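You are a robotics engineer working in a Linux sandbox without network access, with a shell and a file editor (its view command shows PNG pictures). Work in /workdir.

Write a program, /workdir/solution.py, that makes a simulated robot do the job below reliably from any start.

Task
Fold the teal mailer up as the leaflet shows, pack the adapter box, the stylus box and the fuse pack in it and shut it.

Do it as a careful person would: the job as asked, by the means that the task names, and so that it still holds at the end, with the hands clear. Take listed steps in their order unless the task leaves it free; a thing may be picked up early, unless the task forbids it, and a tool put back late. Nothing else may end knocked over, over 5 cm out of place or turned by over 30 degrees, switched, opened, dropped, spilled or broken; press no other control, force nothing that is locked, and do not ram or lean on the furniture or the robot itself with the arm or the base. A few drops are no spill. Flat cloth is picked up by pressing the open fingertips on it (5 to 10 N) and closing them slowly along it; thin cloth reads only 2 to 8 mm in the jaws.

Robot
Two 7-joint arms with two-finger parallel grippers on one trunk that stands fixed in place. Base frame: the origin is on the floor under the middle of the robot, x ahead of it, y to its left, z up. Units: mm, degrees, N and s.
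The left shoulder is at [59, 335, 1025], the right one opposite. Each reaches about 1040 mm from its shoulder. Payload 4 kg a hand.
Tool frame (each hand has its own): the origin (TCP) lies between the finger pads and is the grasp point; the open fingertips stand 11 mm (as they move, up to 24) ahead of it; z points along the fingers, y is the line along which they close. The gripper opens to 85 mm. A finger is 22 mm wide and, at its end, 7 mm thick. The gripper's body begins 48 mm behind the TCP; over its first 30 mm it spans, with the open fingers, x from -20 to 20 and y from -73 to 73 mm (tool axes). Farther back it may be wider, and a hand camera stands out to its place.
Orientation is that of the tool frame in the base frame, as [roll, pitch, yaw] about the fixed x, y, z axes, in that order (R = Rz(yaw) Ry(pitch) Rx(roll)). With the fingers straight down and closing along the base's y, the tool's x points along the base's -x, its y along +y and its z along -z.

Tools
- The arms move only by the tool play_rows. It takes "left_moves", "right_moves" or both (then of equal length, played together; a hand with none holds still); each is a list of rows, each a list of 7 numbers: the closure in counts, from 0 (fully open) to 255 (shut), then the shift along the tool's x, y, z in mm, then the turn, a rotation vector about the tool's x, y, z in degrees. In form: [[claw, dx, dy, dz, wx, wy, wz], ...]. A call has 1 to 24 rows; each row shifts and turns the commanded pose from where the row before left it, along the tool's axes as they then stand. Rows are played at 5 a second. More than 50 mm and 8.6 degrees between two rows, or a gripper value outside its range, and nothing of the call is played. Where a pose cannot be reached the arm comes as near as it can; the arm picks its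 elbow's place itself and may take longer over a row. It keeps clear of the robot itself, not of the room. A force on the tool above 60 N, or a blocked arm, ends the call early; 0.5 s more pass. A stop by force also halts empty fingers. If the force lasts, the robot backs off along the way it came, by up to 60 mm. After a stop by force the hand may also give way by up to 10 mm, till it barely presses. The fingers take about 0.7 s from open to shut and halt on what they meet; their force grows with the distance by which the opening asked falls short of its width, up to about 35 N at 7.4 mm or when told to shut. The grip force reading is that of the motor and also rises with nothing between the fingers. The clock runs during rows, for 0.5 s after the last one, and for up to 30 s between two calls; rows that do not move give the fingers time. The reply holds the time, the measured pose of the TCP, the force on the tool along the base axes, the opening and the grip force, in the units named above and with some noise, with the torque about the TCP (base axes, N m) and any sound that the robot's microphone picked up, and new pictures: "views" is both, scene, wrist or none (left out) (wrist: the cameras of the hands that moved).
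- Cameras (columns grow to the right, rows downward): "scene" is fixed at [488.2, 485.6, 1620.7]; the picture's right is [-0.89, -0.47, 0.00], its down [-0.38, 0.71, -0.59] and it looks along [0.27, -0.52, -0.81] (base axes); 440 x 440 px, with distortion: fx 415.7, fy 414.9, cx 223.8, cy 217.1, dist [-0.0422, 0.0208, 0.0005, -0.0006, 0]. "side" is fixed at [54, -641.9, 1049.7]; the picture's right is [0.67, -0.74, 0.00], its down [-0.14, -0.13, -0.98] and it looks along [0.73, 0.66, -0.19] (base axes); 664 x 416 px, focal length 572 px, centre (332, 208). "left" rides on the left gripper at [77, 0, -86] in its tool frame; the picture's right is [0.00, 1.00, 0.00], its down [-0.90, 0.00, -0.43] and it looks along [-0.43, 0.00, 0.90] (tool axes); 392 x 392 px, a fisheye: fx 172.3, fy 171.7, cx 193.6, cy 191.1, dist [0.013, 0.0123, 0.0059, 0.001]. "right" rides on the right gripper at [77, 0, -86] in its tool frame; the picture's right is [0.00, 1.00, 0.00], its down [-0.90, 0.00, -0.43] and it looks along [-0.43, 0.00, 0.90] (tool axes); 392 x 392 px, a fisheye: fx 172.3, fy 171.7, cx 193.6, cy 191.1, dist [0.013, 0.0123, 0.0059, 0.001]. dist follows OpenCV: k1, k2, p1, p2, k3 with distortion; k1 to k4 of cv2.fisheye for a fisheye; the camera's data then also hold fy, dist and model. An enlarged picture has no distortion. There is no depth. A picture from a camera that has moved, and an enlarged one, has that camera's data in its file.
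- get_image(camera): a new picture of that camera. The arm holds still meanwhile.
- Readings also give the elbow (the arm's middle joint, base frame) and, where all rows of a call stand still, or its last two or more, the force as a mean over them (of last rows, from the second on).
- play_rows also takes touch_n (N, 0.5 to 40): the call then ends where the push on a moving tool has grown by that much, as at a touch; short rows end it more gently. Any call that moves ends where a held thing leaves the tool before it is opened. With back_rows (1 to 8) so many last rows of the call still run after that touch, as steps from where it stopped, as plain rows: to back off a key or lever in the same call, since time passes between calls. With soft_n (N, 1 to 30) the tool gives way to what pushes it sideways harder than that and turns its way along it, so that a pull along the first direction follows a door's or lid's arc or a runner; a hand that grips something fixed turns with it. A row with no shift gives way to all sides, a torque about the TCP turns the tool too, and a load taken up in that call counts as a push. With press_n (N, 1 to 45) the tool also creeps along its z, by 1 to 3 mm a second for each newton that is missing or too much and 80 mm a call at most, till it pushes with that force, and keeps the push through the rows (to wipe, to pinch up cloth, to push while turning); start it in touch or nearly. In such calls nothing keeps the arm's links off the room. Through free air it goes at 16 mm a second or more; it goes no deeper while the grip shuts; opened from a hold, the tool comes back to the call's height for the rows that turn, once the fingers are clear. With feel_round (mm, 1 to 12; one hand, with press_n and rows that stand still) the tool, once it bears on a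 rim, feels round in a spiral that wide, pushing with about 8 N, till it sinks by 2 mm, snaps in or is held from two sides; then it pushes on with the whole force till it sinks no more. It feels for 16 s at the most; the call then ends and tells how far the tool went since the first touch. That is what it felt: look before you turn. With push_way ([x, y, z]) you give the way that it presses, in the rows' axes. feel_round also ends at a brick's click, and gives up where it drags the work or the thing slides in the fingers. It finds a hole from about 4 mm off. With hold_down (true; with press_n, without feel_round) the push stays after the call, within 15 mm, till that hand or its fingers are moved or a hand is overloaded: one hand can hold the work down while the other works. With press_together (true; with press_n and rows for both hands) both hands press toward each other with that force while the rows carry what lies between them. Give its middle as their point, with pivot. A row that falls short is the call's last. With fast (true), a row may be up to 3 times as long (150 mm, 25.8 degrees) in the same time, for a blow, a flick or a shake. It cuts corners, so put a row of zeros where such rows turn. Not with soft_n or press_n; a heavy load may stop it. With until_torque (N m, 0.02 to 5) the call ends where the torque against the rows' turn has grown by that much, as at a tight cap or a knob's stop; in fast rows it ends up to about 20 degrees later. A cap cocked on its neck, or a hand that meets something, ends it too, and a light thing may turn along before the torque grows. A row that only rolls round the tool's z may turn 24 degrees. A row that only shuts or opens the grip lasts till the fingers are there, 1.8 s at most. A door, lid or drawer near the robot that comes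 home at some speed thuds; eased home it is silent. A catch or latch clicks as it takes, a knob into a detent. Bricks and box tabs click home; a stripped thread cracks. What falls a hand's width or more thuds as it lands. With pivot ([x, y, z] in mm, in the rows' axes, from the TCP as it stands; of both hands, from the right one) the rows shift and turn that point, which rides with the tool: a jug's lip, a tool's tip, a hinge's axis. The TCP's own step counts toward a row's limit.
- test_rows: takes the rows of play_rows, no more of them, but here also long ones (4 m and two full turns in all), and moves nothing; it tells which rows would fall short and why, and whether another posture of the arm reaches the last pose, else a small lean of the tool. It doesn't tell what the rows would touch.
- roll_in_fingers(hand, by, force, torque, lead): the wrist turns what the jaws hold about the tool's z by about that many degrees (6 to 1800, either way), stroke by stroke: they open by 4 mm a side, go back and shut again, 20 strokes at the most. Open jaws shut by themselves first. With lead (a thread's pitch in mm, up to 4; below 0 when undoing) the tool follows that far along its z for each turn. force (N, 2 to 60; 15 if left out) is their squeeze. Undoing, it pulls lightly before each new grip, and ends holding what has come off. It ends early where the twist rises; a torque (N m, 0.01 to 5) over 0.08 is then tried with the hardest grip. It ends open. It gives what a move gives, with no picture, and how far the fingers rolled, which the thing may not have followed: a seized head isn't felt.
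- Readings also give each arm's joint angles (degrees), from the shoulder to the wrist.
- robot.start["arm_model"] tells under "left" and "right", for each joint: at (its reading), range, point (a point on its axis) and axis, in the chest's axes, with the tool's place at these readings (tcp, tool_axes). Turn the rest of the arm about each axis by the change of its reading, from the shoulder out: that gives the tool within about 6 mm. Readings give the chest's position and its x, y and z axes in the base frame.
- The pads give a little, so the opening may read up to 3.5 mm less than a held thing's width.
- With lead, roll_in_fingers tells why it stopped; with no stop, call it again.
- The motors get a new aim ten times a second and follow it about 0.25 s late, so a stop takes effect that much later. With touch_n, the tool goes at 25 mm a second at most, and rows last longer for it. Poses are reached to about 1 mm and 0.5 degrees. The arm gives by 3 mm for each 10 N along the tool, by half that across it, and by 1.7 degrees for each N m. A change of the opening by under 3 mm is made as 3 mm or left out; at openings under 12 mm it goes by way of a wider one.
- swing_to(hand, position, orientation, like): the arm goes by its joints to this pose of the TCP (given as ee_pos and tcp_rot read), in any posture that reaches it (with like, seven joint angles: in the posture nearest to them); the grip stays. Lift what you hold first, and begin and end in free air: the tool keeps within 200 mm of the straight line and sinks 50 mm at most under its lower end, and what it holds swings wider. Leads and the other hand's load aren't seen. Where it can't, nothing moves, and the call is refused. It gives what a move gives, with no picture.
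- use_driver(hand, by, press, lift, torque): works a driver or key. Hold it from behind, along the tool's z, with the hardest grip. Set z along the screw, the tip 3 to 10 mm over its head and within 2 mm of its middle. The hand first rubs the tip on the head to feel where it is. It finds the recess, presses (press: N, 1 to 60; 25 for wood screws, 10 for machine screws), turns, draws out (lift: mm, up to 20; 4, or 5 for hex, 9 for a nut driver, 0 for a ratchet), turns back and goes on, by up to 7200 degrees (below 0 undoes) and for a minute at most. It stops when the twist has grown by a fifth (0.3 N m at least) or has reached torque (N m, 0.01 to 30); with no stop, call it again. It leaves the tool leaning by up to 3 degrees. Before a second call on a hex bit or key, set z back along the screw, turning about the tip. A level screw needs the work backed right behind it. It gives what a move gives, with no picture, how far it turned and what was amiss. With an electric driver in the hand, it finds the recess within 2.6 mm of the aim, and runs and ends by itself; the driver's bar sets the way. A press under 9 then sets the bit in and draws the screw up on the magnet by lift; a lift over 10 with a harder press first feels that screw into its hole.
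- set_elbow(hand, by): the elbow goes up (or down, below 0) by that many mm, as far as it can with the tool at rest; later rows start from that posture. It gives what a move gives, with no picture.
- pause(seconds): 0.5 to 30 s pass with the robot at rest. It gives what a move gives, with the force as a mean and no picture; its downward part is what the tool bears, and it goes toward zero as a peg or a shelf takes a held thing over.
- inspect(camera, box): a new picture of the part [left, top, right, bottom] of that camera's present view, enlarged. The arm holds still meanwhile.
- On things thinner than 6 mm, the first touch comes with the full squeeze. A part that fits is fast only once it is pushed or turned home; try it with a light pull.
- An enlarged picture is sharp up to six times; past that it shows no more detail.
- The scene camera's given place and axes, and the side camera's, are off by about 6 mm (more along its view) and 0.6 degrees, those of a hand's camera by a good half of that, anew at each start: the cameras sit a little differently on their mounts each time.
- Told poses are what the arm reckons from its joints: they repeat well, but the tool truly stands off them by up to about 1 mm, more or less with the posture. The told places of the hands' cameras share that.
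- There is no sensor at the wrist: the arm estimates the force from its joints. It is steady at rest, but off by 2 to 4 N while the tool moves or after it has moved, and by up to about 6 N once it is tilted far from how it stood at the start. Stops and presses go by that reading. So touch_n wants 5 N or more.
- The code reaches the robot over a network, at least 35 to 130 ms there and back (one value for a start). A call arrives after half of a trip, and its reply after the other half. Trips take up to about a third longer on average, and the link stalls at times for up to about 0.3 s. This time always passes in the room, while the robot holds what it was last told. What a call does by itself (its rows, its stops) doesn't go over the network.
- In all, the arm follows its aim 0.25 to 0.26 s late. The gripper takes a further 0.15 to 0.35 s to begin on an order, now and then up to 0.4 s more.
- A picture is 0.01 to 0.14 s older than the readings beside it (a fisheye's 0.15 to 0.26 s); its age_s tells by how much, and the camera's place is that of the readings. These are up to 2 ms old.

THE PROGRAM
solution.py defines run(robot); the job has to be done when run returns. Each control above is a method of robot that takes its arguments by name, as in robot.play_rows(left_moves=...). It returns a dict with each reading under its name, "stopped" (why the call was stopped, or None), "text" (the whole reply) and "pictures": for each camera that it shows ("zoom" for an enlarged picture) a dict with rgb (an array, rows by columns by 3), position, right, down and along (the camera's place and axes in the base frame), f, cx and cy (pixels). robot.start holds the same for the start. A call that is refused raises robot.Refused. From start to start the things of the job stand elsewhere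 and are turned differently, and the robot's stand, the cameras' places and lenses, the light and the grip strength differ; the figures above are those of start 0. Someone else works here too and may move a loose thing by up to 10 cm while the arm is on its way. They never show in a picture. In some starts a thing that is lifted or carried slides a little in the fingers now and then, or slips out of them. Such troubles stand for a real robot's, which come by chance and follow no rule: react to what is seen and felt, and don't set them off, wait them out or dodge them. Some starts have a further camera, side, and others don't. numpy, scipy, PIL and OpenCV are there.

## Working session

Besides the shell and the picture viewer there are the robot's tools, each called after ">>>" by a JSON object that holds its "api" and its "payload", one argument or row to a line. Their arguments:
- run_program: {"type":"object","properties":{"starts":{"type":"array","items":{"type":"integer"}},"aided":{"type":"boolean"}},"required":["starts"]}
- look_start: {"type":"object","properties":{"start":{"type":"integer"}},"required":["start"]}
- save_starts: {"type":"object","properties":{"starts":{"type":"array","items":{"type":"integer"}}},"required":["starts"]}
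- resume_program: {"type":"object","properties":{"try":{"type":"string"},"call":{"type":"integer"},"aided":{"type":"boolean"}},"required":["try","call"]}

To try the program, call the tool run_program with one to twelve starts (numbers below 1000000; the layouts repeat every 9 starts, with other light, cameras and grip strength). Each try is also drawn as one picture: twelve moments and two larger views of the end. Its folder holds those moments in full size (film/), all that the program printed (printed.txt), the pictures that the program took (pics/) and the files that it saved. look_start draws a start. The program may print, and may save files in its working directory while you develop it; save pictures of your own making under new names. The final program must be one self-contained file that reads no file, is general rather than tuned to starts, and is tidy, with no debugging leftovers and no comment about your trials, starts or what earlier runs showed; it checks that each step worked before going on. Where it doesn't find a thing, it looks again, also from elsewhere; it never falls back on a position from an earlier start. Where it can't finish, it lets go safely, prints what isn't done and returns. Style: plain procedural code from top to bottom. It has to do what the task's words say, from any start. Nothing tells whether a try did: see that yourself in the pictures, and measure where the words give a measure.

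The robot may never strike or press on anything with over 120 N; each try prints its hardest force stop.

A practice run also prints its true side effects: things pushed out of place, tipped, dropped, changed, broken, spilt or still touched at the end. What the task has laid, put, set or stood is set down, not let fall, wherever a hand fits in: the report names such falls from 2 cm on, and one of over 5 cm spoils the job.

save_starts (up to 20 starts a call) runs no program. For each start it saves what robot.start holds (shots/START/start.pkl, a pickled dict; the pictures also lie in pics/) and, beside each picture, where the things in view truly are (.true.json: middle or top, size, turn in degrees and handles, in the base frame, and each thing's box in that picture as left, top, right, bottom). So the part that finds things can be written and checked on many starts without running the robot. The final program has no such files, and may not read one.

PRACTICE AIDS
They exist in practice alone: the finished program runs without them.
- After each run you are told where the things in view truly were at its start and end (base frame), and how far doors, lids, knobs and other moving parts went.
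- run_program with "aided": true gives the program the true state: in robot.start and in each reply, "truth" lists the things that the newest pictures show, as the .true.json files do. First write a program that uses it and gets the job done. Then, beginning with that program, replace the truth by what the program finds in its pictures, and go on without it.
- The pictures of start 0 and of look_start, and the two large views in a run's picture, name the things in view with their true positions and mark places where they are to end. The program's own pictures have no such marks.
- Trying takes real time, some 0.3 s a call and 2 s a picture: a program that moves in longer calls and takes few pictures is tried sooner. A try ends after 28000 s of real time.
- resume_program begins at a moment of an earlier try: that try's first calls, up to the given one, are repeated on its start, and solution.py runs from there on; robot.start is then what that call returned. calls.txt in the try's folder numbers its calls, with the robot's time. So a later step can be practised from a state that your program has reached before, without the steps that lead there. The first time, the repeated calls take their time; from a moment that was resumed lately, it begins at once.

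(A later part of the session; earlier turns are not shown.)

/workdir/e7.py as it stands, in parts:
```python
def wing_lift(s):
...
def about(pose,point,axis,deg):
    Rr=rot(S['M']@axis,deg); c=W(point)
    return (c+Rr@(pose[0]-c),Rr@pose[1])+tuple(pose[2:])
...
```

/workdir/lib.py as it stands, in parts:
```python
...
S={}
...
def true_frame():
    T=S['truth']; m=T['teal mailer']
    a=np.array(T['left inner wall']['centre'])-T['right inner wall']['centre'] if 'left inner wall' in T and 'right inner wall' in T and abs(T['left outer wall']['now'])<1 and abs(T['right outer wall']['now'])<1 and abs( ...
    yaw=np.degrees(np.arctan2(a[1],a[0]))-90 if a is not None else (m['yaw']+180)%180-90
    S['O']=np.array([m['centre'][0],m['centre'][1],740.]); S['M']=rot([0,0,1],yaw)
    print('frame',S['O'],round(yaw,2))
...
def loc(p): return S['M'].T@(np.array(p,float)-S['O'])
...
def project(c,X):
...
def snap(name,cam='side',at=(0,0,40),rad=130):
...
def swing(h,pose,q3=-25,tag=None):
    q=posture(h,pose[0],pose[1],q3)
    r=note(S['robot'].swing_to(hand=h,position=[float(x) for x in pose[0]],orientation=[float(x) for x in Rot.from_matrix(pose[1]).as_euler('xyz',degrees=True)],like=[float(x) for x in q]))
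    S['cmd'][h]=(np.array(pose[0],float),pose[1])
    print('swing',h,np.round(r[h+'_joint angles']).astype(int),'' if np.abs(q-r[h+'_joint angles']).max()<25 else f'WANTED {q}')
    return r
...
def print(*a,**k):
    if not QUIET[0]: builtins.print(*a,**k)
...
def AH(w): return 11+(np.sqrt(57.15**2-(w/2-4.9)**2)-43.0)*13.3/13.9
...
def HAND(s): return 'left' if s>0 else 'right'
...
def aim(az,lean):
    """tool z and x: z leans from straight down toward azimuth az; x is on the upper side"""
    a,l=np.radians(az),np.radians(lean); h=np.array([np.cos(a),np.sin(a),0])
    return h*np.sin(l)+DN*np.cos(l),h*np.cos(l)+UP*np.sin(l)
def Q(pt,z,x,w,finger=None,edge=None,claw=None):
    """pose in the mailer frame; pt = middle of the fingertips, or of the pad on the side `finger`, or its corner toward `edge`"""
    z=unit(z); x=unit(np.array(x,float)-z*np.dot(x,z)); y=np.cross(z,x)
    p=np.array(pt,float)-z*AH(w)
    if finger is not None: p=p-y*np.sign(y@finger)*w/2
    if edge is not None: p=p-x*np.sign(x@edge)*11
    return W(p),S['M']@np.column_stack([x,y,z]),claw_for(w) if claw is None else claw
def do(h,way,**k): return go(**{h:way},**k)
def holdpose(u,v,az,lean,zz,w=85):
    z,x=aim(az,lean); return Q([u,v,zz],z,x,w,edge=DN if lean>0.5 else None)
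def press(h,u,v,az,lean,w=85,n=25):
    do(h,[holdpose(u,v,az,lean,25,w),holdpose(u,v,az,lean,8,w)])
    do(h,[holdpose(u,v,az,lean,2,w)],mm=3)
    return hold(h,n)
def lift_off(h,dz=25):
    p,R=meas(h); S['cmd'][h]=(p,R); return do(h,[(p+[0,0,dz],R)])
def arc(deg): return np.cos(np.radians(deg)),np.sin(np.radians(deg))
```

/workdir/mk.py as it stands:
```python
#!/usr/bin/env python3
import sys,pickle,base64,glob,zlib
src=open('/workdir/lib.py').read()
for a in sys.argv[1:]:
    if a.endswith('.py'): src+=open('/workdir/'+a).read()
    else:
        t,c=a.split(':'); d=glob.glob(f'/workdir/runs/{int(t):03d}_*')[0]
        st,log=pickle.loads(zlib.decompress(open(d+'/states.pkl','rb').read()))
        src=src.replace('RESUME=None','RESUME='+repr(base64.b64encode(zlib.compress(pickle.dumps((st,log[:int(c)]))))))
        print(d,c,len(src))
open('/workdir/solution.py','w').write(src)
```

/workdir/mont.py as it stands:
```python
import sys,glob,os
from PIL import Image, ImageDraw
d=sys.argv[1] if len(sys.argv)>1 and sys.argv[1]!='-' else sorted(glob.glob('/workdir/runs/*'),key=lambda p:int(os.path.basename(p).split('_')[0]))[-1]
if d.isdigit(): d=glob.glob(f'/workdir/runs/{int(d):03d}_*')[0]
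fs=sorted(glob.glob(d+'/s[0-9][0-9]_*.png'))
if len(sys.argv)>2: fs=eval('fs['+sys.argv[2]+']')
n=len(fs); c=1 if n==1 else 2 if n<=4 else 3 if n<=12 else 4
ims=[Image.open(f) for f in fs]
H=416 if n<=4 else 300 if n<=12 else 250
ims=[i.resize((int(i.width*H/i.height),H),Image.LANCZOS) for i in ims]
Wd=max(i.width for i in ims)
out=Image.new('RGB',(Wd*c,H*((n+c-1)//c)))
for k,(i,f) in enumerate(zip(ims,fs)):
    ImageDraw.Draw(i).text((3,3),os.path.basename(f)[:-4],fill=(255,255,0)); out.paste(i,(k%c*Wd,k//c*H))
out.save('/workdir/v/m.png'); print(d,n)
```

```bash
cd /workdir; cat > grid.py <<'E'
exec(open('lib.py').read())
import glob
d=glob.glob('runs/020_*')[0]
outs=[]
for n in 'abcd':
    z,p,R,w=pickle.load(open(f'{d}/{n}.pkl','rb'))
    ax=R[:,0] if n=='a' else R[:,1]
    k=2.6; tip=p+R[:,2]*AH(w)
    A,B=np.meshgrid(np.arange(-110*k,110*k)/k if n=='a' else np.arange(-85*k,85*k)/k,np.arange(240*k,-15*k,-1)/k)
    X=tip+A[...,None]*ax-B[...,None]*R[:,2]
    uv=project(z,X.reshape(-1,3)).reshape(*A.shape,2).astype(np.float32)
    im=cv2.remap(z['rgb'],uv[...,0],uv[...,1],cv2.INTER_LINEAR); im=(255*(im/255.)**0.55).astype(np.uint8).copy()
    for a in range(-100,101,20):
        x=int((a-A[0,0])*k); cv2.line(im,(x,0),(x,im.shape[0]),(255,0,0),1); cv2.putText(im,str(a),(x+1,10),0,0.35,(255,255,0))
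    for b in range(0,240,20):
        y=int((240-b)*k); cv2.line(im,(0,y),(im.shape[1],y),(255,0,0),1); cv2.putText(im,str(b),(1,y-2),0,0.35,(255,255,0))
    outs.append(im); print(n,w)
Image.fromarray(np.hstack(outs)).save('v/grip.png')
E
python3 grid.py
```

```text
a 0.0
b 0.0
c 48.8
d 84.7
```

View /workdir/v/grip.png

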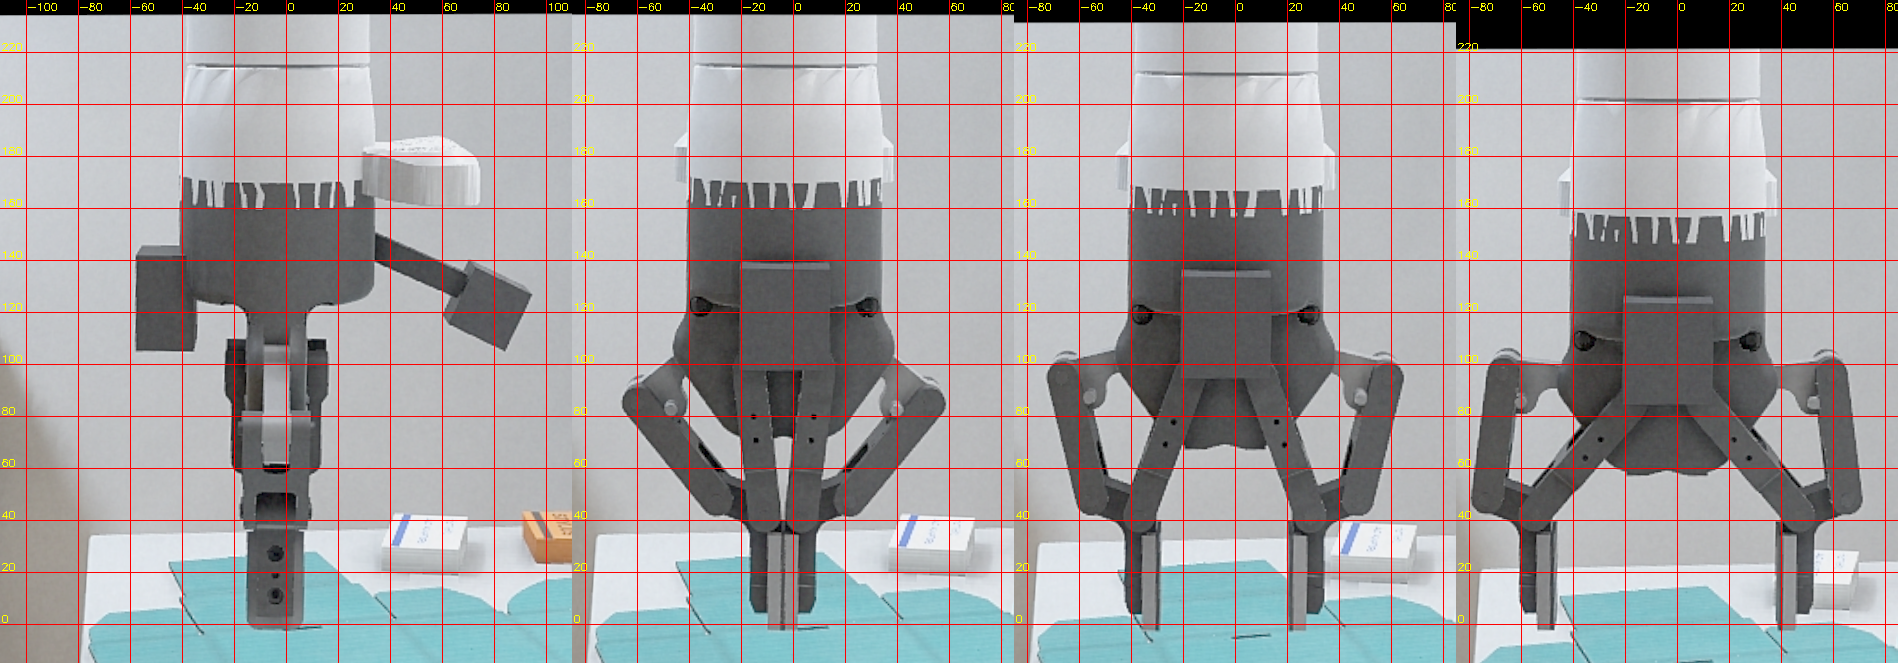

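```bash
cd /workdir
cat runs/018_start4/calls.txt | tr '\n' ';'
cat > e9.py <<'E'
def lid_raise(s):
    a,b=HAND(s),HAND(-s)
    lift_off(b,30)
    press(b,-25,-25*s,30*s,60)
    p0=S['cmd'][a]
    def at(wall,lid): return about(about(p0,[114.5,0,1.5],-V,lid-wall),[51.5,0,1.5],-V,wall)
    for lo,hi in ((0,30),(30,65)):
        do(a,[about(p0,[51.5,0,1.5],-V,t) for t in np.arange(lo+5,hi+1,5)],tag=f'roll {hi}')
    for w,l in ((80,80),(95,85),(105,85),(115,85),(125,85),(135,85),(142,85)):
        do(a,[at(w-5,l),at(w,l),at(w,l)],tag=f'w {w} {l}')
    snap('up',at=(40,s*40,80),rad=140)
    do(a,[at(w,l) for w,l in ((130,85),(115,80),(100,75),(85,65),(78,60))],tag='back')
    p,R=S['cmd'][a]
    do(a,[(p,R,120)]*3+[(p-R[:,2]*70,R,120)],tag='off')
    snap('rest',at=(40,s*40,80),rad=140)
E
./mk.py e7.py e9.py 18:20
```

```text
1 5.1 s swing_to;2 15.7 s swing_to;3 17.1 s play_rows;4 18.1 s play_rows;5 19.7 s play_rows;6 21.1 s play_rows;7 22.4 s play_rows;8 24.0 s play_rows;9 26.4 s play_rows;10 28.7 s play_rows;11 31.8 s play_rows;12 31.9 s inspect;13 34.9 s play_rows;14 35.0 s inspect;15 36.0 s play_rows;16 38.4 s play_rows;17 39.4 s play_rows;18 41.0 s play_rows;19 43.0 s play_rows;20 45.0 s play_rows;21 45.1 s inspect;22 47.6 s play_rows;23 50.6 s play_rows;24 50.7 s inspect;/workdir/runs/018_start4 20 2195490
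```

>>> {"api": "resume_program", "payload": {
  "try": "018_start4",
  "call": 20,
  "aided": true
}}

```text
start 4: the program ran to its end; ended at 60 s after 11 calls; force stops 0; side effects: post box is still touched; post box front is still touched; picture: runs/021_start4/film.png
truly, at the start (base frame, mm): teal mailer middle [612.0, 42.0, 741.0], turned -80.0 degrees; adapter box middle [686.0, 264.0, 748.0], turned -105.0 degrees; teal mailer inside top [616.0, 43.0, 743.0], turned -80.0 degrees; stylus box middle [774.0, 272.0, 748.0], turned -94.0 degrees; fuse pack middle [736.0, -339.0, 748.0], turned -124.0 degrees; teal mailer right front ear middle [550.0, -82.0, 741.0], turned to -0.0 degrees (shut 90.0, open 0.0); teal mailer right wall top middle [639.0, -115.0, 741.0], turned to -0.0 degrees (shut 90.0, open 0.0); teal mailer left inner wall middle [579.0, 233.0, 741.0], turned to -0.0 degrees (shut 90.0, open 0.0); teal mailer right outer wall middle [633.0, -81.0, 741.0], turned to -0.0 degrees (shut 90.0, open 0.0); teal mailer left front ear middle [512.0, 139.0, 741.0], turned to -0.0 degrees (shut 90.0, open 0.0); teal mailer right inner wall middle [645.0, -149.0, 741.0], turned to -0.0 degrees (shut 90.0, open 0.0); teal mailer left wall top middle [585.0, 200.0, 741.0], turned to -0.0 degrees (shut 90.0, open 0.0); teal mailer left outer wall middle [591.0, 166.0, 741.0], turned to -0.0 degrees (shut 90.0, open 0.0); teal mailer front wall middle [530.0, 28.0, 741.0], turned to 0.0 degrees (shut 90.0, open 0.0); teal mailer right back ear middle [711.0, -55.0, 741.0], turned to 0.0 degrees (shut 90.0, open 0.0); teal mailer left back ear middle [673.0, 167.0, 741.0], turned to 0.0 degrees (shut 90.0, open 0.0)
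truly, at the end (base frame, mm): teal mailer middle [617.0, 41.0, 741.0], turned -80.0 degrees; adapter box middle [686.0, 264.0, 748.0], turned -105.0 degrees; teal mailer inside top [621.0, 42.0, 743.0], turned -80.0 degrees; stylus box middle [774.0, 272.0, 748.0], turned -94.0 degrees; fuse pack middle [736.0, -339.0, 748.0], turned -124.0 degrees; teal mailer front wall middle [535.0, 27.0, 742.0], turned to 0.2 degrees (shut 90.0, open 0.0); teal mailer right front ear middle [556.0, -84.0, 742.0], turned to 0.3 degrees (shut 90.0, open 0.0); teal mailer back wall middle [685.0, 53.0, 768.0], turned to 55.4 degrees (shut 90.0, open 0.0); teal mailer right outer wall middle [638.0, -82.0, 742.0], turned to 0.2 degrees (shut 90.0, open 0.0); teal mailer left lid wing middle [699.0, 154.0, 844.0], turned to 48.0 degrees (shut 90.0, open 0.0); teal mailer right back ear middle [703.0, -58.0, 766.0], turned to 0.2 degrees (shut 90.0, open 0.0); teal mailer right wall top middle [644.0, -117.0, 742.0], turned to 0.0 degrees (shut 90.0, open 0.0); teal mailer left front ear middle [517.0, 138.0, 742.0], turned to 0.0 degrees (shut 90.0, open 0.0); teal mailer left outer wall middle [596.0, 164.0, 742.0], turned to 0.0 degrees (shut 90.0, open 0.0); teal mailer left back ear middle [665.0, 163.0, 766.0], turned to 0.1 degrees (shut 90.0, open 0.0); teal mailer lid middle [730.0, 60.0, 835.0], turned to 1.0 degrees (shut 90.0, open 0.0)
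truly, parts that move: teal mailer right front ear turns from 90 (shut) to 0 (open) degrees: -0 at the start, -0 to 0.3 on the way, 0.3 at the end; teal mailer right wall top turns from 90 (shut) to 0 (open) degrees: -0 at the start, -0 to -0 on the way, 0 at the end; teal mailer left inner wall turns from 90 (shut) to 0 (open) degrees: -0 at the start, -0 to -0 on the way, -0 at the end; teal mailer right outer wall turns from 90 (shut) to 0 (open) degrees: -0 at the start, -0 to 0.2 on the way, 0.2 at the end; teal mailer left front ear turns from 90 (shut) to 0 (open) degrees: -0 at the start, -0 to -0 on the way, 0 at the end; teal mailer right inner wall turns from 90 (shut) to 0 (open) degrees: -0 at the start, -0 to -0 on the way, -0 at the end; teal mailer left wall top turns from 90 (shut) to 0 (open) degrees: -0 at the start, -0 to -0 on the way, -0 at the end; teal mailer left outer wall turns from 90 (shut) to 0 (open) degrees: -0 at the start, -0 to -0 on the way, 0 at the end
#20 [roll 65] t=45.0 l: [ 66.1  82.3 133.2] err [ 0.5 -0.6 -0.5] 0.2 F [ 3.5 -0.1 -0.5] w 3.3 | 86.7 5.8 62.1 | [ 3.8 -1.7  2. ] -80.0 0
#21 [w 80 80] t=46.7 l: [ 31.3  82.3 132.8] err [ 0.4 -0.6 -0.1] 0.3 F [ 2.1 -2.7 -2.3] w 2.9 | 86.4 4.5 76.9 | [ 3.8 -1.7  3. ] -80.0 1
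#22 [w 95 85] t=50.2 l: [  9.8  82.8 130.4] err [ 1.2  0.2 -0.2] 0.4 F [ 4.6 -0.6  0.2] w 2.9 | 86.6 -2.8 90.3 | [ 3.8 -1.7  3. ] -80.0 1
#23 [w 105 85] t=51.4 l: [ -0.2  82.7 128.6] err [ 1.9  0.2 -0.1] 0.4 F [6.  0.1 0.2] w 3.3 | 86.6 -3.3 94.7 | [ 3.8 -1.7  3. ] -80.0 1
#24 [w 115 85] t=52.5 l: [-10.7  82.7 125.3] err [1.8 0.1 0.4] 0.5 F [ 5.8 -0.1 -0.4] w 3.3 | 86.6 -4.3 99.9 | [ 3.8 -1.7  3. ] -80.0 1
#25 [w 125 85] t=53.7 l: [-20.   82.6 120.5] err [2.  0.1 1.1] 0.6 F [3.8 1.  0.1] w 3.3 | 86.6 -4.3 104.8 | [ 3.8 -1.7  2. ] -80.0 0
#26 [w 135 85] t=54.9 l: [-28.9  82.8 115.1] err [1.5 0.2 2.7] 0.9 F [ 3.3 -0.2  3.8] w 3.3 | 86.6 -3.6 108.8 | [ 3.8 -1.7  1. ] -80.0 0
#27 [w 142 85] t=56.1 l: [-35.   82.7 110.9] err [ 0.5 -0.1  4.3] 1.0 F [1.7 0.  9.5] w 3.3 | 86.8 -1.1 110.5 | [ 3.8 -1.7  1. ] -80.0 0
  angles up {'back wall': 110, 'left lid wing': 87, 'lid': -1} base [ 3.8 -1.7  1. ] -80.0 0
#29 [back] t=58.1 l: [ 58.1  82.4 138.8] err [-0.6 -0.6 -0.2] 0.4 F [-1.5  1.2 -0.1] w 3.3 | 86.9 3.9 67.1 | [ 4.8 -1.8  2. ] -80.0 0
#30 [off] t=60.3 l: [ -8.7  86.5 157.6] err [0.1 0.1 0.5] 0.4 F [ 1.3 -0.3  2.4] w 44.9 | 48.0 1.0 55.4 | [ 4.8 -1.8  1. ] -80.0 0
  angles rest {'back wall': 55, 'left lid wing': 48, 'lid': 1} base [ 4.8 -1.8  1. ] -80.0 0
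calls 31 real 41
```

```bash
cd /workdir
cat > e9.py <<'E'
def lid_raise(s):
    a,b=HAND(s),HAND(-s)
    lift_off(b,30)
    press(b,-22,-100*s,90*s,60,w=45,n=35)
    p0=S['cmd'][a]
    do(a,[about(p0,[51.5,0,1.5],-V,t) for t in np.arange(5,81,5)],tag='roll')
    do(a,[about(p0,[51.5,0,1.5],-V,t) for t in np.arange(72,39,-8)],tag='back')
    p,R=S['cmd'][a]
    do(a,[(p,R,120)]*3+[(p-R[:,2]*60,R,120)],tag='off')
def side(s,psi,e):
    c,sn=arc(psi); ce,se=arc(e)
    return np.array([sn*ce,-s*c*ce,-se]),np.array([c,s*sn,0])
def back_push(s):
    a=HAND(s); S['watch']=['back wall','lid',a+' back ear',a+' lid wing']
    at=lambda u,v,h,psi,e:Q([u,s*v,h],*side(s,psi,e),0,edge=-U)
    swing(a,at(150,190,110,20,25))
    do(a,[at(155,160,48,20,25),at(155,60,42,20,25)],tag='under')
    snap('under',at=(80,s*40,60),rad=160)
    do(a,[at(110,58,42,8,25),at(80,55,42,-5,25),at(60,55,44,-10,28)],mm=10,tag='80')
    def on(t,r=47):
        c,sn=arc(t); return at(51.5+r*c+2.5*sn,55-20*np.clip((t-90)/30,0,1),1.5+r*sn-2.5*c+4*np.clip((t-90)/50,0,1),-10,28+22*np.clip((t-90)/30,0,1))
    do(a,[on(t) for t in range(90,121,6)],tag='120')
    do(a,[on(t) for t in range(126,139,6)],tag='138')
    for t in (146,152,158): do(a,[on(t)]*2,tag=str(t))
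    snap('over',at=(0,s*0,60),rad=160)
    do(a,[on(t) for t in range(150,89,-10)]+[at(75,55,44,-10,28),at(80,160,90,-10,28)],tag='rel')
    snap('rest',at=(0,s*0,60),rad=160)
def main(robot):
    true_frame()
    wing_lift(1)
    lid_raise(1)
    back_push(1)
E
./mk.py e7.py e9.py 18:14
```

```text
/workdir/runs/018_start4 14 2187126
```

>>> {"api": "resume_program", "payload": {
  "try": "018_start4",
  "call": 14,
  "aided": true
}}

```text
start 4: the program ran to its end; ended at 74 s after 19 calls; force stops 0; side effects: post box right side is still touched; picture: runs/022_start4/film.png
truly, at the start (base frame, mm): teal mailer middle [612.0, 42.0, 741.0], turned -80.0 degrees; adapter box middle [686.0, 264.0, 748.0], turned -105.0 degrees; teal mailer inside top [616.0, 43.0, 743.0], turned -80.0 degrees; stylus box middle [774.0, 272.0, 748.0], turned -94.0 degrees; fuse pack middle [736.0, -339.0, 748.0], turned -124.0 degrees; teal mailer right front ear middle [550.0, -82.0, 741.0], turned to -0.0 degrees (shut 90.0, open 0.0); teal mailer right wall top middle [639.0, -115.0, 741.0], turned to -0.0 degrees (shut 90.0, open 0.0); teal mailer left inner wall middle [579.0, 233.0, 741.0], turned to -0.0 degrees (shut 90.0, open 0.0); teal mailer right outer wall middle [633.0, -81.0, 741.0], turned to -0.0 degrees (shut 90.0, open 0.0); teal mailer left front ear middle [512.0, 139.0, 741.0], turned to -0.0 degrees (shut 90.0, open 0.0); teal mailer right inner wall middle [645.0, -149.0, 741.0], turned to -0.0 degrees (shut 90.0, open 0.0); teal mailer left wall top middle [585.0, 200.0, 741.0], turned to -0.0 degrees (shut 90.0, open 0.0); teal mailer left outer wall middle [591.0, 166.0, 741.0], turned to -0.0 degrees (shut 90.0, open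 0.0); teal mailer front wall middle [530.0, 28.0, 741.0], turned to 0.0 degrees (shut 90.0, open 0.0); teal mailer right back ear middle [711.0, -55.0, 741.0], turned to 0.0 degrees (shut 90.0, open 0.0); teal mailer left back ear middle [673.0, 167.0, 741.0], turned to 0.0 degrees (shut 90.0, open 0.0)
truly, at the end (base frame, mm): teal mailer middle [611.0, 42.0, 742.0], turned -78.0 degrees; adapter box middle [686.0, 264.0, 748.0], turned -105.0 degrees; teal mailer inside top [615.0, 42.0, 744.0], turned -78.0 degrees; stylus box middle [774.0, 272.0, 748.0], turned -94.0 degrees; fuse pack middle [736.0, -339.0, 748.0], turned -124.0 degrees; teal mailer right outer wall middle [638.0, -80.0, 741.0], turned to 0.6 degrees (shut 90.0, open 0.0); teal mailer right wall top middle [645.0, -115.0, 742.0], turned to 0.2 degrees (shut 90.0, open 0.0); teal mailer right front ear middle [555.0, -86.0, 742.0], turned to 1.4 degrees (shut 90.0, open 0.0); teal mailer left lid wing middle [654.0, 150.0, 856.0], turned to 48.0 degrees (shut 90.0, open 0.0); teal mailer right inner wall middle [652.0, -148.0, 742.0], turned to -0.0 degrees (shut 90.0, open 0.0); teal mailer right back ear middle [697.0, -55.0, 769.0], turned to -9.0 degrees (shut 90.0, open 0.0); teal mailer left back ear middle [645.0, 164.0, 772.0], turned to -0.8 degrees (shut 90.0, open 0.0); teal mailer front wall middle [530.0, 24.0, 742.0], turned to 0.1 degrees (shut 90.0, open 0.0); teal mailer right lid wing middle [714.0, -44.0, 850.0], turned to 0.3 degrees (shut 90.0, open 0.0); teal mailer back wall middle [670.0, 54.0, 773.0], turned to 73.7 degrees (shut 90.0, open 0.0); teal mailer left wall top middle [576.0, 198.0, 744.0], turned to 0.1 degrees (shut 90.0, open 0.0)
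truly, parts that move: teal mailer right front ear turns from 90 (shut) to 0 (open) degrees: -0 at the start, -0 to 4.3 on the way, 1.4 at the end; teal mailer right wall top turns from 90 (shut) to 0 (open) degrees: -0 at the start, -0 to 0.2 on the way, 0.2 at the end; teal mailer left inner wall turns from 90 (shut) to 0 (open) degrees: -0 at the start, -0 to -0 on the way, -0 at the end; teal mailer right outer wall turns from 90 (shut) to 0 (open) degrees: -0 at the start, -0 to 4.5 on the way, 0.6 at the end; teal mailer left front ear turns from 90 (shut) to 0 (open) degrees: -0 at the start, -0 to -0 on the way, -0 at the end; teal mailer right inner wall turns from 90 (shut) to 0 (open) degrees: -0 at the start, -0 to -0 on the way, -0 at the end; teal mailer left wall top turns from 90 (shut) to 0 (open) degrees: -0 at the start, -0 to 0.1 on the way, 0.1 at the end; teal mailer left outer wall turns from 90 (shut) to 0 (open) degrees: -0 at the start, -0.8 to -0 on the way, -0 at the end
  angles pinch {'left lid wing': 88} base [2.1 0.6 2. ] -80.0 0
#18 [hold] t=41.1 r: [ -21.2 -113.9   22. ] err [ 0.9 -0.3 -0.5] 1.0 F [-1.3 -3.1 35.7] w 47.3 | 86.9 0.0 -0.0 | [ 2.6 -2.5  2. ] -80.0 0
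#19 [roll] t=45.2 l: [ 31.1  83.4 134.9] err [-0.   0.5  2. ] 0.2 F [2.2 0.2 3.8] w 3.3 | 84.2 5.1 74.4 | [-1.   0.2  4. ] -78.0 1
#20 [back] t=46.9 l: [121.3  85.  117.3] err [0.7 2.3 2. ] 0.3 F [1.  3.9 3.1] w 2.9 | 84.8 4.8 34.4 | [-0.2 -1.   4. ] -78.0 2
#21 [off] t=49.6 l: [ 71.4  85.7 150. ] err [ 0.3 -0.2  0.3] 0.2 F [ 0.3 -0.7  3.6] w 44.9 | 47.9 0.6 29.3 | [-0.2 -1.   2. ] -79.0 1
swing left [-36  65 -30  81 -58  46  39] 
#23 [under] t=60.9 l: [158.1  85.1  52.2] err [ 0.2  0.7 -0.1] 0.1 F [-1.6 -0.6  2.2] w 0.0 | 27.1 0.1 0.1 70.7 | [ 0.8 -1.2  8. ] -79.0 4
  angles under {'back wall': 27, 'left lid wing': 71, 'right back ear': 2, 'right front ear': 4, 'right outer wall': 4} base [ 0.8 -1.2  9. ] -79.0 4
#25 [80] t=63.7 l: [76.3 76.7 56.1] err [1.3 2.7 0.7] 0.3 F [4.1 0.1 2.5] w 0.0 | 77.6 0.0 1.4 50.3 | [-0.2 -1.   5. ] -79.0 2
#26 [120] t=65.5 l: [45.9 50.1 65.6] err [1.9 2.  1.1] 0.3 F [2.2 0.6 3.3] w 0.0 | 115.3 0.6 1.4 48.1 | [-0.2 -1.   3. ] -78.0 1
#27 [138] t=66.7 l: [35.1 50.9 59. ] err [2.8 2.9 1.7] 0.6 F [6.2 0.7 3.3] w 0.0 | 128.8 0.6 1.0 48.1 | [-1.   0.2  2. ] -78.0 0
#28 [146] t=67.7 l: [31.3 51.1 55.8] err [3.3 3.2 3.3] 0.6 F [5.7 2.  5.1] w 0.0 | 134.3 0.6 -0.1 48.1 | [-1.   0.2  1. ] -78.0 0
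#29 [152] t=68.6 l: [29.1 51.  54. ] err [3.9 3.2 5.6] 0.7 F [6.1 3.8 8.8] w 0.0 | 137.6 0.6 -2.6 48.1 | [-1.   0.2  1. ] -78.0 0
#30 [158] t=69.6 l: [27.6 50.9 52.1] err [4.7 3.2 8. ] 0.7 F [ 4.9  3.9 11.8] w 0.0 | 140.4 0.6 -6.7 48.1 | [-1.   0.2  1. ] -78.0 0
  angles over {'back wall': 141, 'left back ear': -7, 'left lid wing': 48, 'lid': 1, 'right back ear': -25, 'right front ear': 1} base [-1.   0.2  1. ] -78.0 0
#32 [rel] t=73.4 l: [ 94.6 178.9 100.7] err [ 0.1 -0.3 -0.7] 0.1 F [ 0.3 -0.6  1.7] w 0.0 | 73.7 0.6 -0.8 48.0 | [-1.   0.2  2. ] -78.0 1
  angles rest {'back wall': 74, 'left back ear': -1, 'left lid wing': 48, 'lid': 1, 'right back ear': -9, 'right front ear': 1, 'right outer wall': 1} base [-1.   0.2  2. ] -78.0 1
calls 33 real 85
```

```bash
cd /workdir; python3 mont.py
```

```text
/workdir/runs/022_start4 3
```

View /workdir/v/m.png

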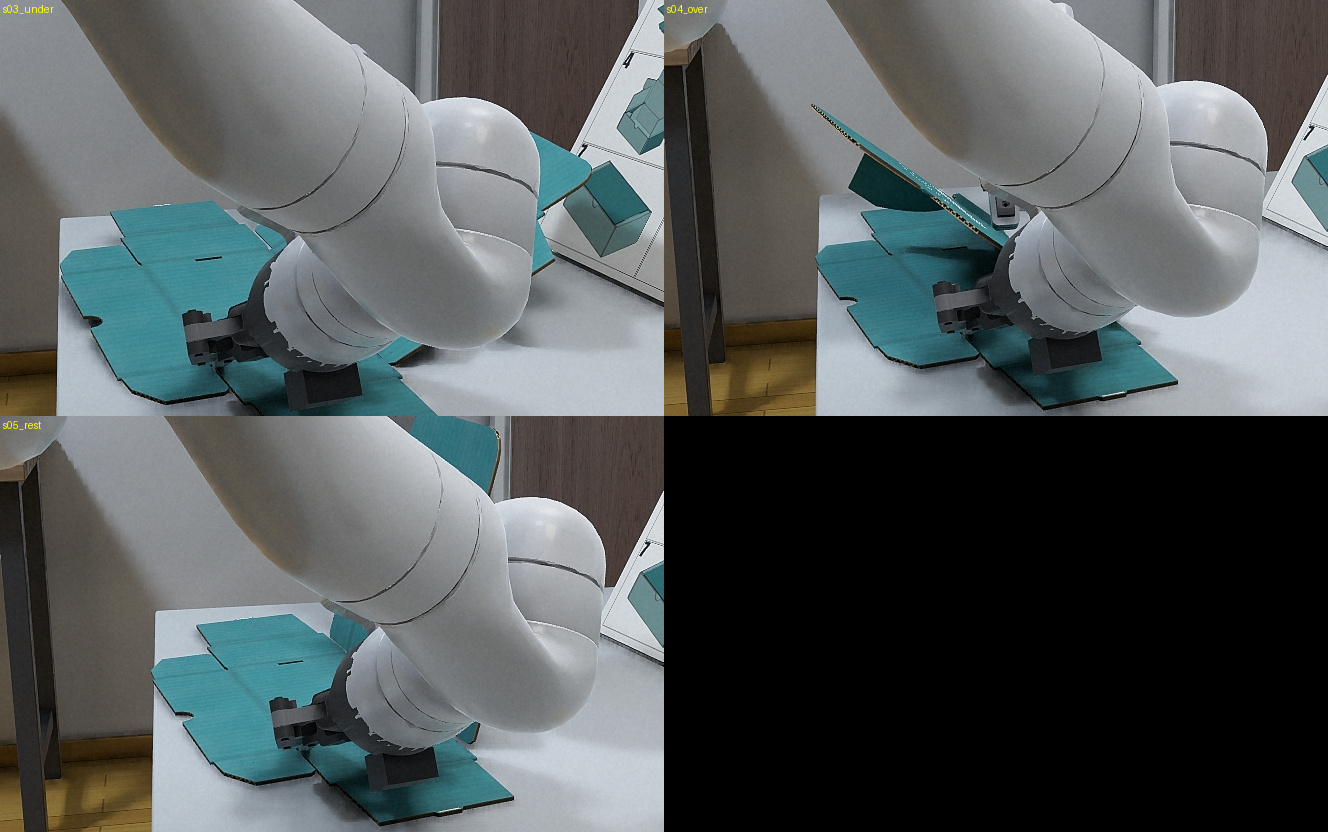

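```bash
cd /workdir; cat > e10.py <<'E'
def front_wall(s):
    a,b=HAND(s),HAND(-s); S['watch']=['front wall',a+' front ear']
    def stick(u,h,lean=0):
        z,x=aim(0,lean); return Q([u,s*40,h],z,-x,0,edge=U)
    swing(b,holdpose(25,-10*s,0,0,120))
    swing(a,stick(-125,120))
    press(b,25,-10*s,0,0)
    do(a,[stick(-122,20),stick(-120,6)],tag='at')
    do(a,[stick(-119,-0.5)]*2,mm=3,tag='low')
    do(a,[stick(-109,-0.5)],mm=2,tag='in')
    way=lambda t,over=5,drop=0:stick(-51.5-63*arc(t)[0]-1.5*arc(t)[1]+over,-0.5+63*arc(t)[1]-drop)
    do(a,[way(t,5.5) for t in (3,6,10,14,19,25,32)],tag='32')
    do(a,[way(40,4),way(48,3),way(55,2)],tag='55')
    do(a,[way(55,-4,-6),stick(-128,45,10),stick(-128,16,30)],tag='relax')
    def on(t,r=49):
        c,sn=arc(t); return stick(-51.5-r*c-1.5*sn,1.5+r*sn-1.5*c,30+0*t)
    do(a,[on(t) for t in range(18,91,8)],tag='90')
    do(a,[on(t) for t in range(98,139,8)],tag='138')
    for t in (148,158,168): do(a,[on(t)]*2,tag=str(t))
    snap('over',at=(-30,s*0,40),rad=110)
    do(a,[on(t) for t in range(158,69,-11)]+[stick(-90,80,30)],tag='rel')
def main(robot):
    true_frame()
    front_wall(1)
E
./mk.py e10.py
```

```text
(no output)
```

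>>> {"api": "run_program", "payload": {
  "starts": [4],
  "aided": true
}}

```text
start 4: the program ran to its end; ended at 37 s after 18 calls; force stops 0; side effects: post box is still touched; picture: runs/023_start4/film.png
truly, at the start (base frame, mm): teal mailer middle [612.0, 42.0, 741.0], turned -80.0 degrees; adapter box middle [686.0, 264.0, 748.0], turned -105.0 degrees; teal mailer inside top [616.0, 43.0, 743.0], turned -80.0 degrees; stylus box middle [774.0, 272.0, 748.0], turned -94.0 degrees; fuse pack middle [736.0, -339.0, 748.0], turned -124.0 degrees; teal mailer right front ear middle [550.0, -82.0, 741.0], turned to -0.0 degrees (shut 90.0, open 0.0); teal mailer right wall top middle [639.0, -115.0, 741.0], turned to -0.0 degrees (shut 90.0, open 0.0); teal mailer left inner wall middle [579.0, 233.0, 741.0], turned to -0.0 degrees (shut 90.0, open 0.0); teal mailer right outer wall middle [633.0, -81.0, 741.0], turned to -0.0 degrees (shut 90.0, open 0.0); teal mailer left front ear middle [512.0, 139.0, 741.0], turned to -0.0 degrees (shut 90.0, open 0.0); teal mailer right inner wall middle [645.0, -149.0, 741.0], turned to -0.0 degrees (shut 90.0, open 0.0); teal mailer left wall top middle [585.0, 200.0, 741.0], turned to -0.0 degrees (shut 90.0, open 0.0); teal mailer left outer wall middle [591.0, 166.0, 741.0], turned to -0.0 degrees (shut 90.0, open 0.0); teal mailer front wall middle [530.0, 28.0, 741.0], turned to 0.0 degrees (shut 90.0, open 0.0); teal mailer right back ear middle [711.0, -55.0, 741.0], turned to 0.0 degrees (shut 90.0, open 0.0); teal mailer left back ear middle [673.0, 167.0, 741.0], turned to 0.0 degrees (shut 90.0, open 0.0)
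truly, at the end (base frame, mm): teal mailer middle [614.0, 44.0, 741.0], turned -80.0 degrees; adapter box middle [686.0, 264.0, 748.0], turned -105.0 degrees; teal mailer inside top [618.0, 44.0, 743.0], turned -80.0 degrees; stylus box middle [774.0, 272.0, 748.0], turned -94.0 degrees; fuse pack middle [736.0, -339.0, 748.0], turned -124.0 degrees; teal mailer back wall middle [696.0, 58.0, 741.0], turned to 0.0 degrees (shut 90.0, open 0.0); teal mailer front wall middle [533.0, 30.0, 742.0], turned to 0.6 degrees (shut 90.0, open 0.0); teal mailer right back ear middle [713.0, -54.0, 742.0], turned to 0.0 degrees (shut 90.0, open 0.0); teal mailer right outer wall middle [635.0, -80.0, 742.0], turned to 0.2 degrees (shut 90.0, open 0.0); teal mailer left front ear middle [515.0, 141.0, 742.0], turned to 0.0 degrees (shut 90.0, open 0.0); teal mailer left back ear middle [676.0, 168.0, 742.0], turned to 0.1 degrees (shut 90.0, open 0.0); teal mailer left outer wall middle [593.0, 167.0, 742.0], turned to 0.0 degrees (shut 90.0, open 0.0); teal mailer lid middle [776.0, 71.0, 742.0], turned to -0.0 degrees (shut 90.0, open 0.0); teal mailer right front ear middle [553.0, -81.0, 742.0], turned to 0.0 degrees (shut 90.0, open 0.0); teal mailer right wall top middle [641.0, -114.0, 742.0], turned to -0.0 degrees (shut 90.0, open 0.0); teal mailer right lid wing middle [794.0, -32.0, 742.0], turned to -0.0 degrees (shut 90.0, open 0.0)
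truly, parts that move: teal mailer right front ear turns from 90 (shut) to 0 (open) degrees: -0 at the start, -0 to -0 on the way, 0 at the end; teal mailer right wall top turns from 90 (shut) to 0 (open) degrees: -0 at the start, -0 to -0 on the way, -0 at the end; teal mailer left inner wall turns from 90 (shut) to 0 (open) degrees: -0 at the start, -0 to -0 on the way, -0 at the end; teal mailer right outer wall turns from 90 (shut) to 0 (open) degrees: -0 at the start, -0 to 0.2 on the way, 0.2 at the end; teal mailer left front ear turns from 90 (shut) to 0 (open) degrees: -0 at the start, -0 to -0 on the way, 0 at the end; teal mailer right inner wall turns from 90 (shut) to 0 (open) degrees: -0 at the start, -0 to -0 on the way, -0 at the end; teal mailer left wall top turns from 90 (shut) to 0 (open) degrees: -0 at the start, -0 to -0 on the way, -0 at the end; teal mailer left outer wall turns from 90 (shut) to 0 (open) degrees: -0 at the start, -0 to 0.1 on the way, 0 at the end
frame [612.  42. 740.] 9.8
swing right [ 26  64 -25  34  22  84 -30] 
swing left [ 18  37 -25  90  18  57 122] 
#5 [hold] t=16.4 r: [26.2 -9.1 13. ] err [ 1.1  1.1 -0. ] 0.5 F [-8.5 -2.6 24.9] w 85.6 | 0.3 0.0 | [1.2 0.8 1. ] -80.0 0
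#6 [at] t=18.3 l: [-131.7   39.9   30.6] err [-0.7 -0.2  0.3] 0.1 F [1.7 1.6 0.2] w 0.0 | 0.3 0.0 | [1.2 0.8 1. ] -80.0 0
#7 [low] t=19.7 l: [-131.    40.    24.1] err [-1.  -0.2  0.3] 0.1 F [-1.2 -0.4 -0.3] w 0.0 | 0.3 0.0 | [1.2 0.8 1. ] -80.0 0
#8 [in] t=21.2 l: [-123.1   40.3   24.2] err [-3.1 -0.3  0.4] 0.4 F [-6.1  1.3  1.1] w 0.0 | 0.2 0.0 | [1.2 0.8 1. ] -80.0 0
#9 [32] t=23.2 l: [-111.5   40.1   58. ] err [-0.3  0.   0.8] 0.1 F [-1.5  0.5  0.3] w 0.0 | 0.6 0.0 | [2.1 0.6 1. ] -80.0 0
#10 [55] t=24.5 l: [-98.6  40.4  76.4] err [-0.8  0.2  1. ] 0.1 F [-1.5  0.8  0.5] w 0.0 | 0.6 0.0 | [2.1 0.6 1. ] -80.0 0
#11 [relax] t=26.5 l: [-149.7   39.8   32.1] err [ 0.  -0.2  0.5] 0.3 F [1.  0.4 2.9] w 0.0 | 0.6 0.0 | [2.3 1.6 1. ] -80.0 0
#12 [90] t=29.1 l: [-74.8  39.7  66.2] err [-0.1 -0.3  0.1] 0.2 F [ 1.  -0.1  1.3] w 0.0 | 0.6 0.0 | [2.3 1.6 1. ] -80.0 0
#13 [138] t=30.9 l: [-38.3  40.6  51.3] err [-0.7  0.5  0.3] 0.2 F [0.1 1.4 2.3] w 0.0 | 0.6 0.0 | [2.3 1.6 1. ] -80.0 0
#14 [148] t=31.8 l: [-33.   40.3  44.6] err [-0.6  0.2  0.3] 0.2 F [-1.5  1.5  0.1] w 0.0 | 0.6 0.0 | [2.3 1.6 1. ] -80.0 0
#15 [158] t=32.8 l: [-28.8  40.2  37.7] err [-0.5  0.1  0.9] 0.2 F [0.7 1.2 2.5] w 0.0 | 0.6 0.0 | [2.3 1.6 1. ] -80.0 0
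#16 [168] t=33.8 l: [-26.3  39.5  29.6] err [-0.6 -0.6  0.9] 0.2 F [0.4 1.  3. ] w 0.0 | 0.6 0.0 | [2.3 1.6 1. ] -80.0 0
  angles over {'front wall': 1} base [2.3 1.6 1. ] -80.0 0
#18 [rel] t=37.4 l: [-111.5   39.7   95.7] err [ 0.3 -0.3  0.1] 0.2 F [-1.7 -0.6  0.8] w 0.0 | 0.6 0.0 | [2.3 1.6 1. ] -80.0 0
calls 18 real 50
```

```bash
cd /workdir; cat > e11.py <<'E'
def main(robot):
    true_frame(); s=1
    a,b=HAND(s),HAND(-s); S['watch']=['front wall']
    def stick(u,h,lean=0):
        z,x=aim(0,lean); return Q([u,s*40,h],z,-x,0,edge=U)
    swing(b,holdpose(25,-10*s,0,0,120))
    swing(a,stick(-125,120))
    press(b,25,-10*s,0,0)
    def trial(mk,over,z0=-0.5):
        e=-114.5+loc(S['truth']['teal mailer']['centre'])[0]
        do(a,[mk(e-8,20),mk(e-6,6)])
        do(a,[mk(e-5,z0)]*2,mm=3)
        do(a,[mk(e+over,z0)],mm=3,tag='in')
        way=lambda t:mk(e+63-63*arc(t)[0]+over,z0+63*arc(t)[1])
        for t in (2,4,7): do(a,[way(t)],tag=f'{t}')
        do(a,[way(4),way(0),mk(e-6,0),mk(e-6,20)])
    trial(stick,9)
    trial(lambda u,h:stick(u,h,3),7,-1.5)
    z,x=aim(0,3)
    pad=lambda u,h:Q([u,s*70,h],z,s*V,85,finger=-U)
    do(a,[stick(-125,60)]); do(a,[pad(-125,60)])
    trial(pad,7)
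E
./mk.py e11.py 23:5
```

```text
/workdir/runs/023_start4 5 2170888
```

>>> {"api": "resume_program", "payload": {
  "try": "023_start4",
  "call": 5,
  "aided": true
}}

```text
start 4: the program ran to its end; ended at 51 s after 23 calls; force stops 0; side effects: post box is still touched; picture: runs/024_start4/film.png
truly, at the start (base frame, mm): teal mailer middle [612.0, 42.0, 741.0], turned -80.0 degrees; adapter box middle [686.0, 264.0, 748.0], turned -105.0 degrees; teal mailer inside top [616.0, 43.0, 743.0], turned -80.0 degrees; stylus box middle [774.0, 272.0, 748.0], turned -94.0 degrees; fuse pack middle [736.0, -339.0, 748.0], turned -124.0 degrees; teal mailer right front ear middle [550.0, -82.0, 741.0], turned to -0.0 degrees (shut 90.0, open 0.0); teal mailer right wall top middle [639.0, -115.0, 741.0], turned to -0.0 degrees (shut 90.0, open 0.0); teal mailer left inner wall middle [579.0, 233.0, 741.0], turned to -0.0 degrees (shut 90.0, open 0.0); teal mailer right outer wall middle [633.0, -81.0, 741.0], turned to -0.0 degrees (shut 90.0, open 0.0); teal mailer left front ear middle [512.0, 139.0, 741.0], turned to -0.0 degrees (shut 90.0, open 0.0); teal mailer right inner wall middle [645.0, -149.0, 741.0], turned to -0.0 degrees (shut 90.0, open 0.0); teal mailer left wall top middle [585.0, 200.0, 741.0], turned to -0.0 degrees (shut 90.0, open 0.0); teal mailer left outer wall middle [591.0, 166.0, 741.0], turned to -0.0 degrees (shut 90.0, open 0.0); teal mailer front wall middle [530.0, 28.0, 741.0], turned to 0.0 degrees (shut 90.0, open 0.0); teal mailer right back ear middle [711.0, -55.0, 741.0], turned to 0.0 degrees (shut 90.0, open 0.0); teal mailer left back ear middle [673.0, 167.0, 741.0], turned to 0.0 degrees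 (shut 90.0, open 0.0)
truly, at the end (base frame, mm): teal mailer middle [617.0, 45.0, 741.0], turned -81.0 degrees; adapter box middle [686.0, 264.0, 748.0], turned -105.0 degrees; teal mailer inside top [621.0, 45.0, 743.0], turned -81.0 degrees; stylus box middle [774.0, 272.0, 748.0], turned -94.0 degrees; fuse pack middle [736.0, -339.0, 748.0], turned -124.0 degrees; teal mailer left front ear middle [520.0, 144.0, 742.0], turned to 0.2 degrees (shut 90.0, open 0.0); teal mailer back wall middle [700.0, 58.0, 742.0], turned to 0.0 degrees (shut 90.0, open 0.0); teal mailer front wall middle [536.0, 32.0, 742.0], turned to 0.4 degrees (shut 90.0, open 0.0); teal mailer left outer wall middle [598.0, 168.0, 742.0], turned to 0.5 degrees (shut 90.0, open 0.0); teal mailer right back ear middle [715.0, -54.0, 742.0], turned to 0.1 degrees (shut 90.0, open 0.0); teal mailer right outer wall middle [637.0, -79.0, 742.0], turned to 0.1 degrees (shut 90.0, open 0.0); teal mailer left wall top middle [593.0, 203.0, 742.0], turned to -0.0 degrees (shut 90.0, open 0.0); teal mailer left back ear middle [681.0, 168.0, 742.0], turned to 0.4 degrees (shut 90.0, open 0.0); teal mailer lid middle [780.0, 70.0, 742.0], turned to -0.0 degrees (shut 90.0, open 0.0); teal mailer left inner wall middle [588.0, 236.0, 742.0], turned to -0.0 degrees (shut 90.0, open 0.0); teal mailer right front ear middle [554.0, -79.0, 742.0], turned to 0.1 degrees (shut 90.0, open 0.0)
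truly, parts that move: teal mailer right front ear turns from 90 (shut) to 0 (open) degrees: -0 at the start, -0 to 0.1 on the way, 0.1 at the end; teal mailer right wall top turns from 90 (shut) to 0 (open) degrees: -0 at the start, -0 to -0 on the way, -0 at the end; teal mailer left inner wall turns from 90 (shut) to 0 (open) degrees: -0 at the start, -0 to -0 on the way, -0 at the end; teal mailer right outer wall turns from 90 (shut) to 0 (open) degrees: -0 at the start, -0 to 0.2 on the way, 0.1 at the end; teal mailer left front ear turns from 90 (shut) to 0 (open) degrees: -0 at the start, -0 to 0.2 on the way, 0.2 at the end; teal mailer right inner wall turns from 90 (shut) to 0 (open) degrees: -0 at the start, -0 to -0 on the way, -0 at the end; teal mailer left wall top turns from 90 (shut) to 0 (open) degrees: -0 at the start, -0 to -0 on the way, -0 at the end; teal mailer left outer wall turns from 90 (shut) to 0 (open) degrees: -0 at the start, -0 to 0.5 on the way, 0.5 at the end
#5 [hold] t=16.4 r: [26.2 -9.1 13. ] err [ 1.1  1.1 -0. ] 0.5 F [-8.5 -2.6 24.9] w 85.6 | 0.3 | [1.2 0.8 1. ] -80.0 0
#8 [in] t=21.5 l: [-120.1   40.3   24.2] err [-4.7 -0.5  0.4] 0.6 F [-7.3  2.2  1.6] w 0.0 | 0.4 | [4.3 1.3 1. ] -81.0 0
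#9 [2] t=22.3 l: [-119.7   40.5   24.9] err [-4.4 -0.3 -1.1] 0.6 F [-5.5  1.2 -1.4] w 0.0 | 0.9 | [4.3 1.3 1. ] -81.0 0
#10 [4] t=23.1 l: [-119.2   40.6   26.3] err [-4.1 -0.1 -1.9] 0.6 F [-4.5  0.9 -1.4] w 0.0 | 2.3 | [4.3 1.3 1. ] -81.0 0
#11 [7] t=23.9 l: [-119.2   40.8   29.7] err [-4.4  0.  -1.8] 0.6 F [-5.1 -0.7 -2.2] w 0.0 | 5.3 | [4.3 1.3 1. ] -81.0 0
#15 [in] t=29.7 l: [-120.2   38.9   24.4] err [-5.5 -2.   2.2] 0.6 F [-9.7  2.9  7.8] w 0.0 | 0.2 | [5.3 1.1 1. ] -81.0 0
#16 [2] t=30.5 l: [-120.2   38.9   24.4] err [-5.5 -2.  -0. ] 0.6 F [-9.1  2.3  4.2] w 0.0 | 0.2 | [5.3 1.1 1. ] -81.0 0
#17 [4] t=31.2 l: [-119.8   39.3   24.5] err [-5.2 -1.6 -2.1] 0.6 F [-7.7  1.7  0.6] w 0.0 | 0.2 | [5.4 2.1 1. ] -81.0 0
#18 [7] t=32.0 l: [-119.4   39.3   26.9] err [-5.1 -1.6 -3. ] 0.7 F [-8.   2.5 -0.9] w 0.0 | 2.6 | [5.4 2.1 1. ] -81.0 0
SHORT ['left hand out of reach, approached as far as the arm canrow 1 (row 1: joint 7 at its end (1 is at the shoulder); short by 41.0 mm and 0.0 degrees)'] [[-6.7, 90.4, -106.2, 92.3, 93.2, 106.5, 175.3]]
SHORT ['left hand out of reach, approached as far as the arm canrow 20 (row 20: joint 7 at its end (1 is at the shoulder); short by 3.0 mm and 1.0 degrees)'] [[-10.0, 87.2, -93.4, 92.6, 90.1, 93.5, 175.1]]
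#24 [in] t=47.4 l: [-64.6  84.1  18.2] err [-6.8 13.2  5.5] 4.3 F [-1.4  0.   0.4] w 85.1 | 0.4 | [5.4 2.1 1. ] -81.0 0
#25 [2] t=48.2 l: [-64.5  84.3  20.7] err [-6.7 13.4  5.8] 4.3 F [-0.1  0.   1.7] w 85.1 | 0.4 | [5.4 2.1 1. ] -81.0 0
#26 [4] t=49.1 l: [-64.1  84.1  22.4] err [-6.4 13.2  5.3] 4.3 F [-1.5  0.2  0.8] w 85.1 | 0.4 | [5.4 2.1 1. ] -81.0 0
#27 [7] t=49.9 l: [-63.6  84.9  26.6] err [-6.3 14.   6.2] 4.3 F [-2.4 -0.5  0.6] w 85.1 | 0.4 | [5.4 2.1 1. ] -81.0 0
calls 28 real 75
```

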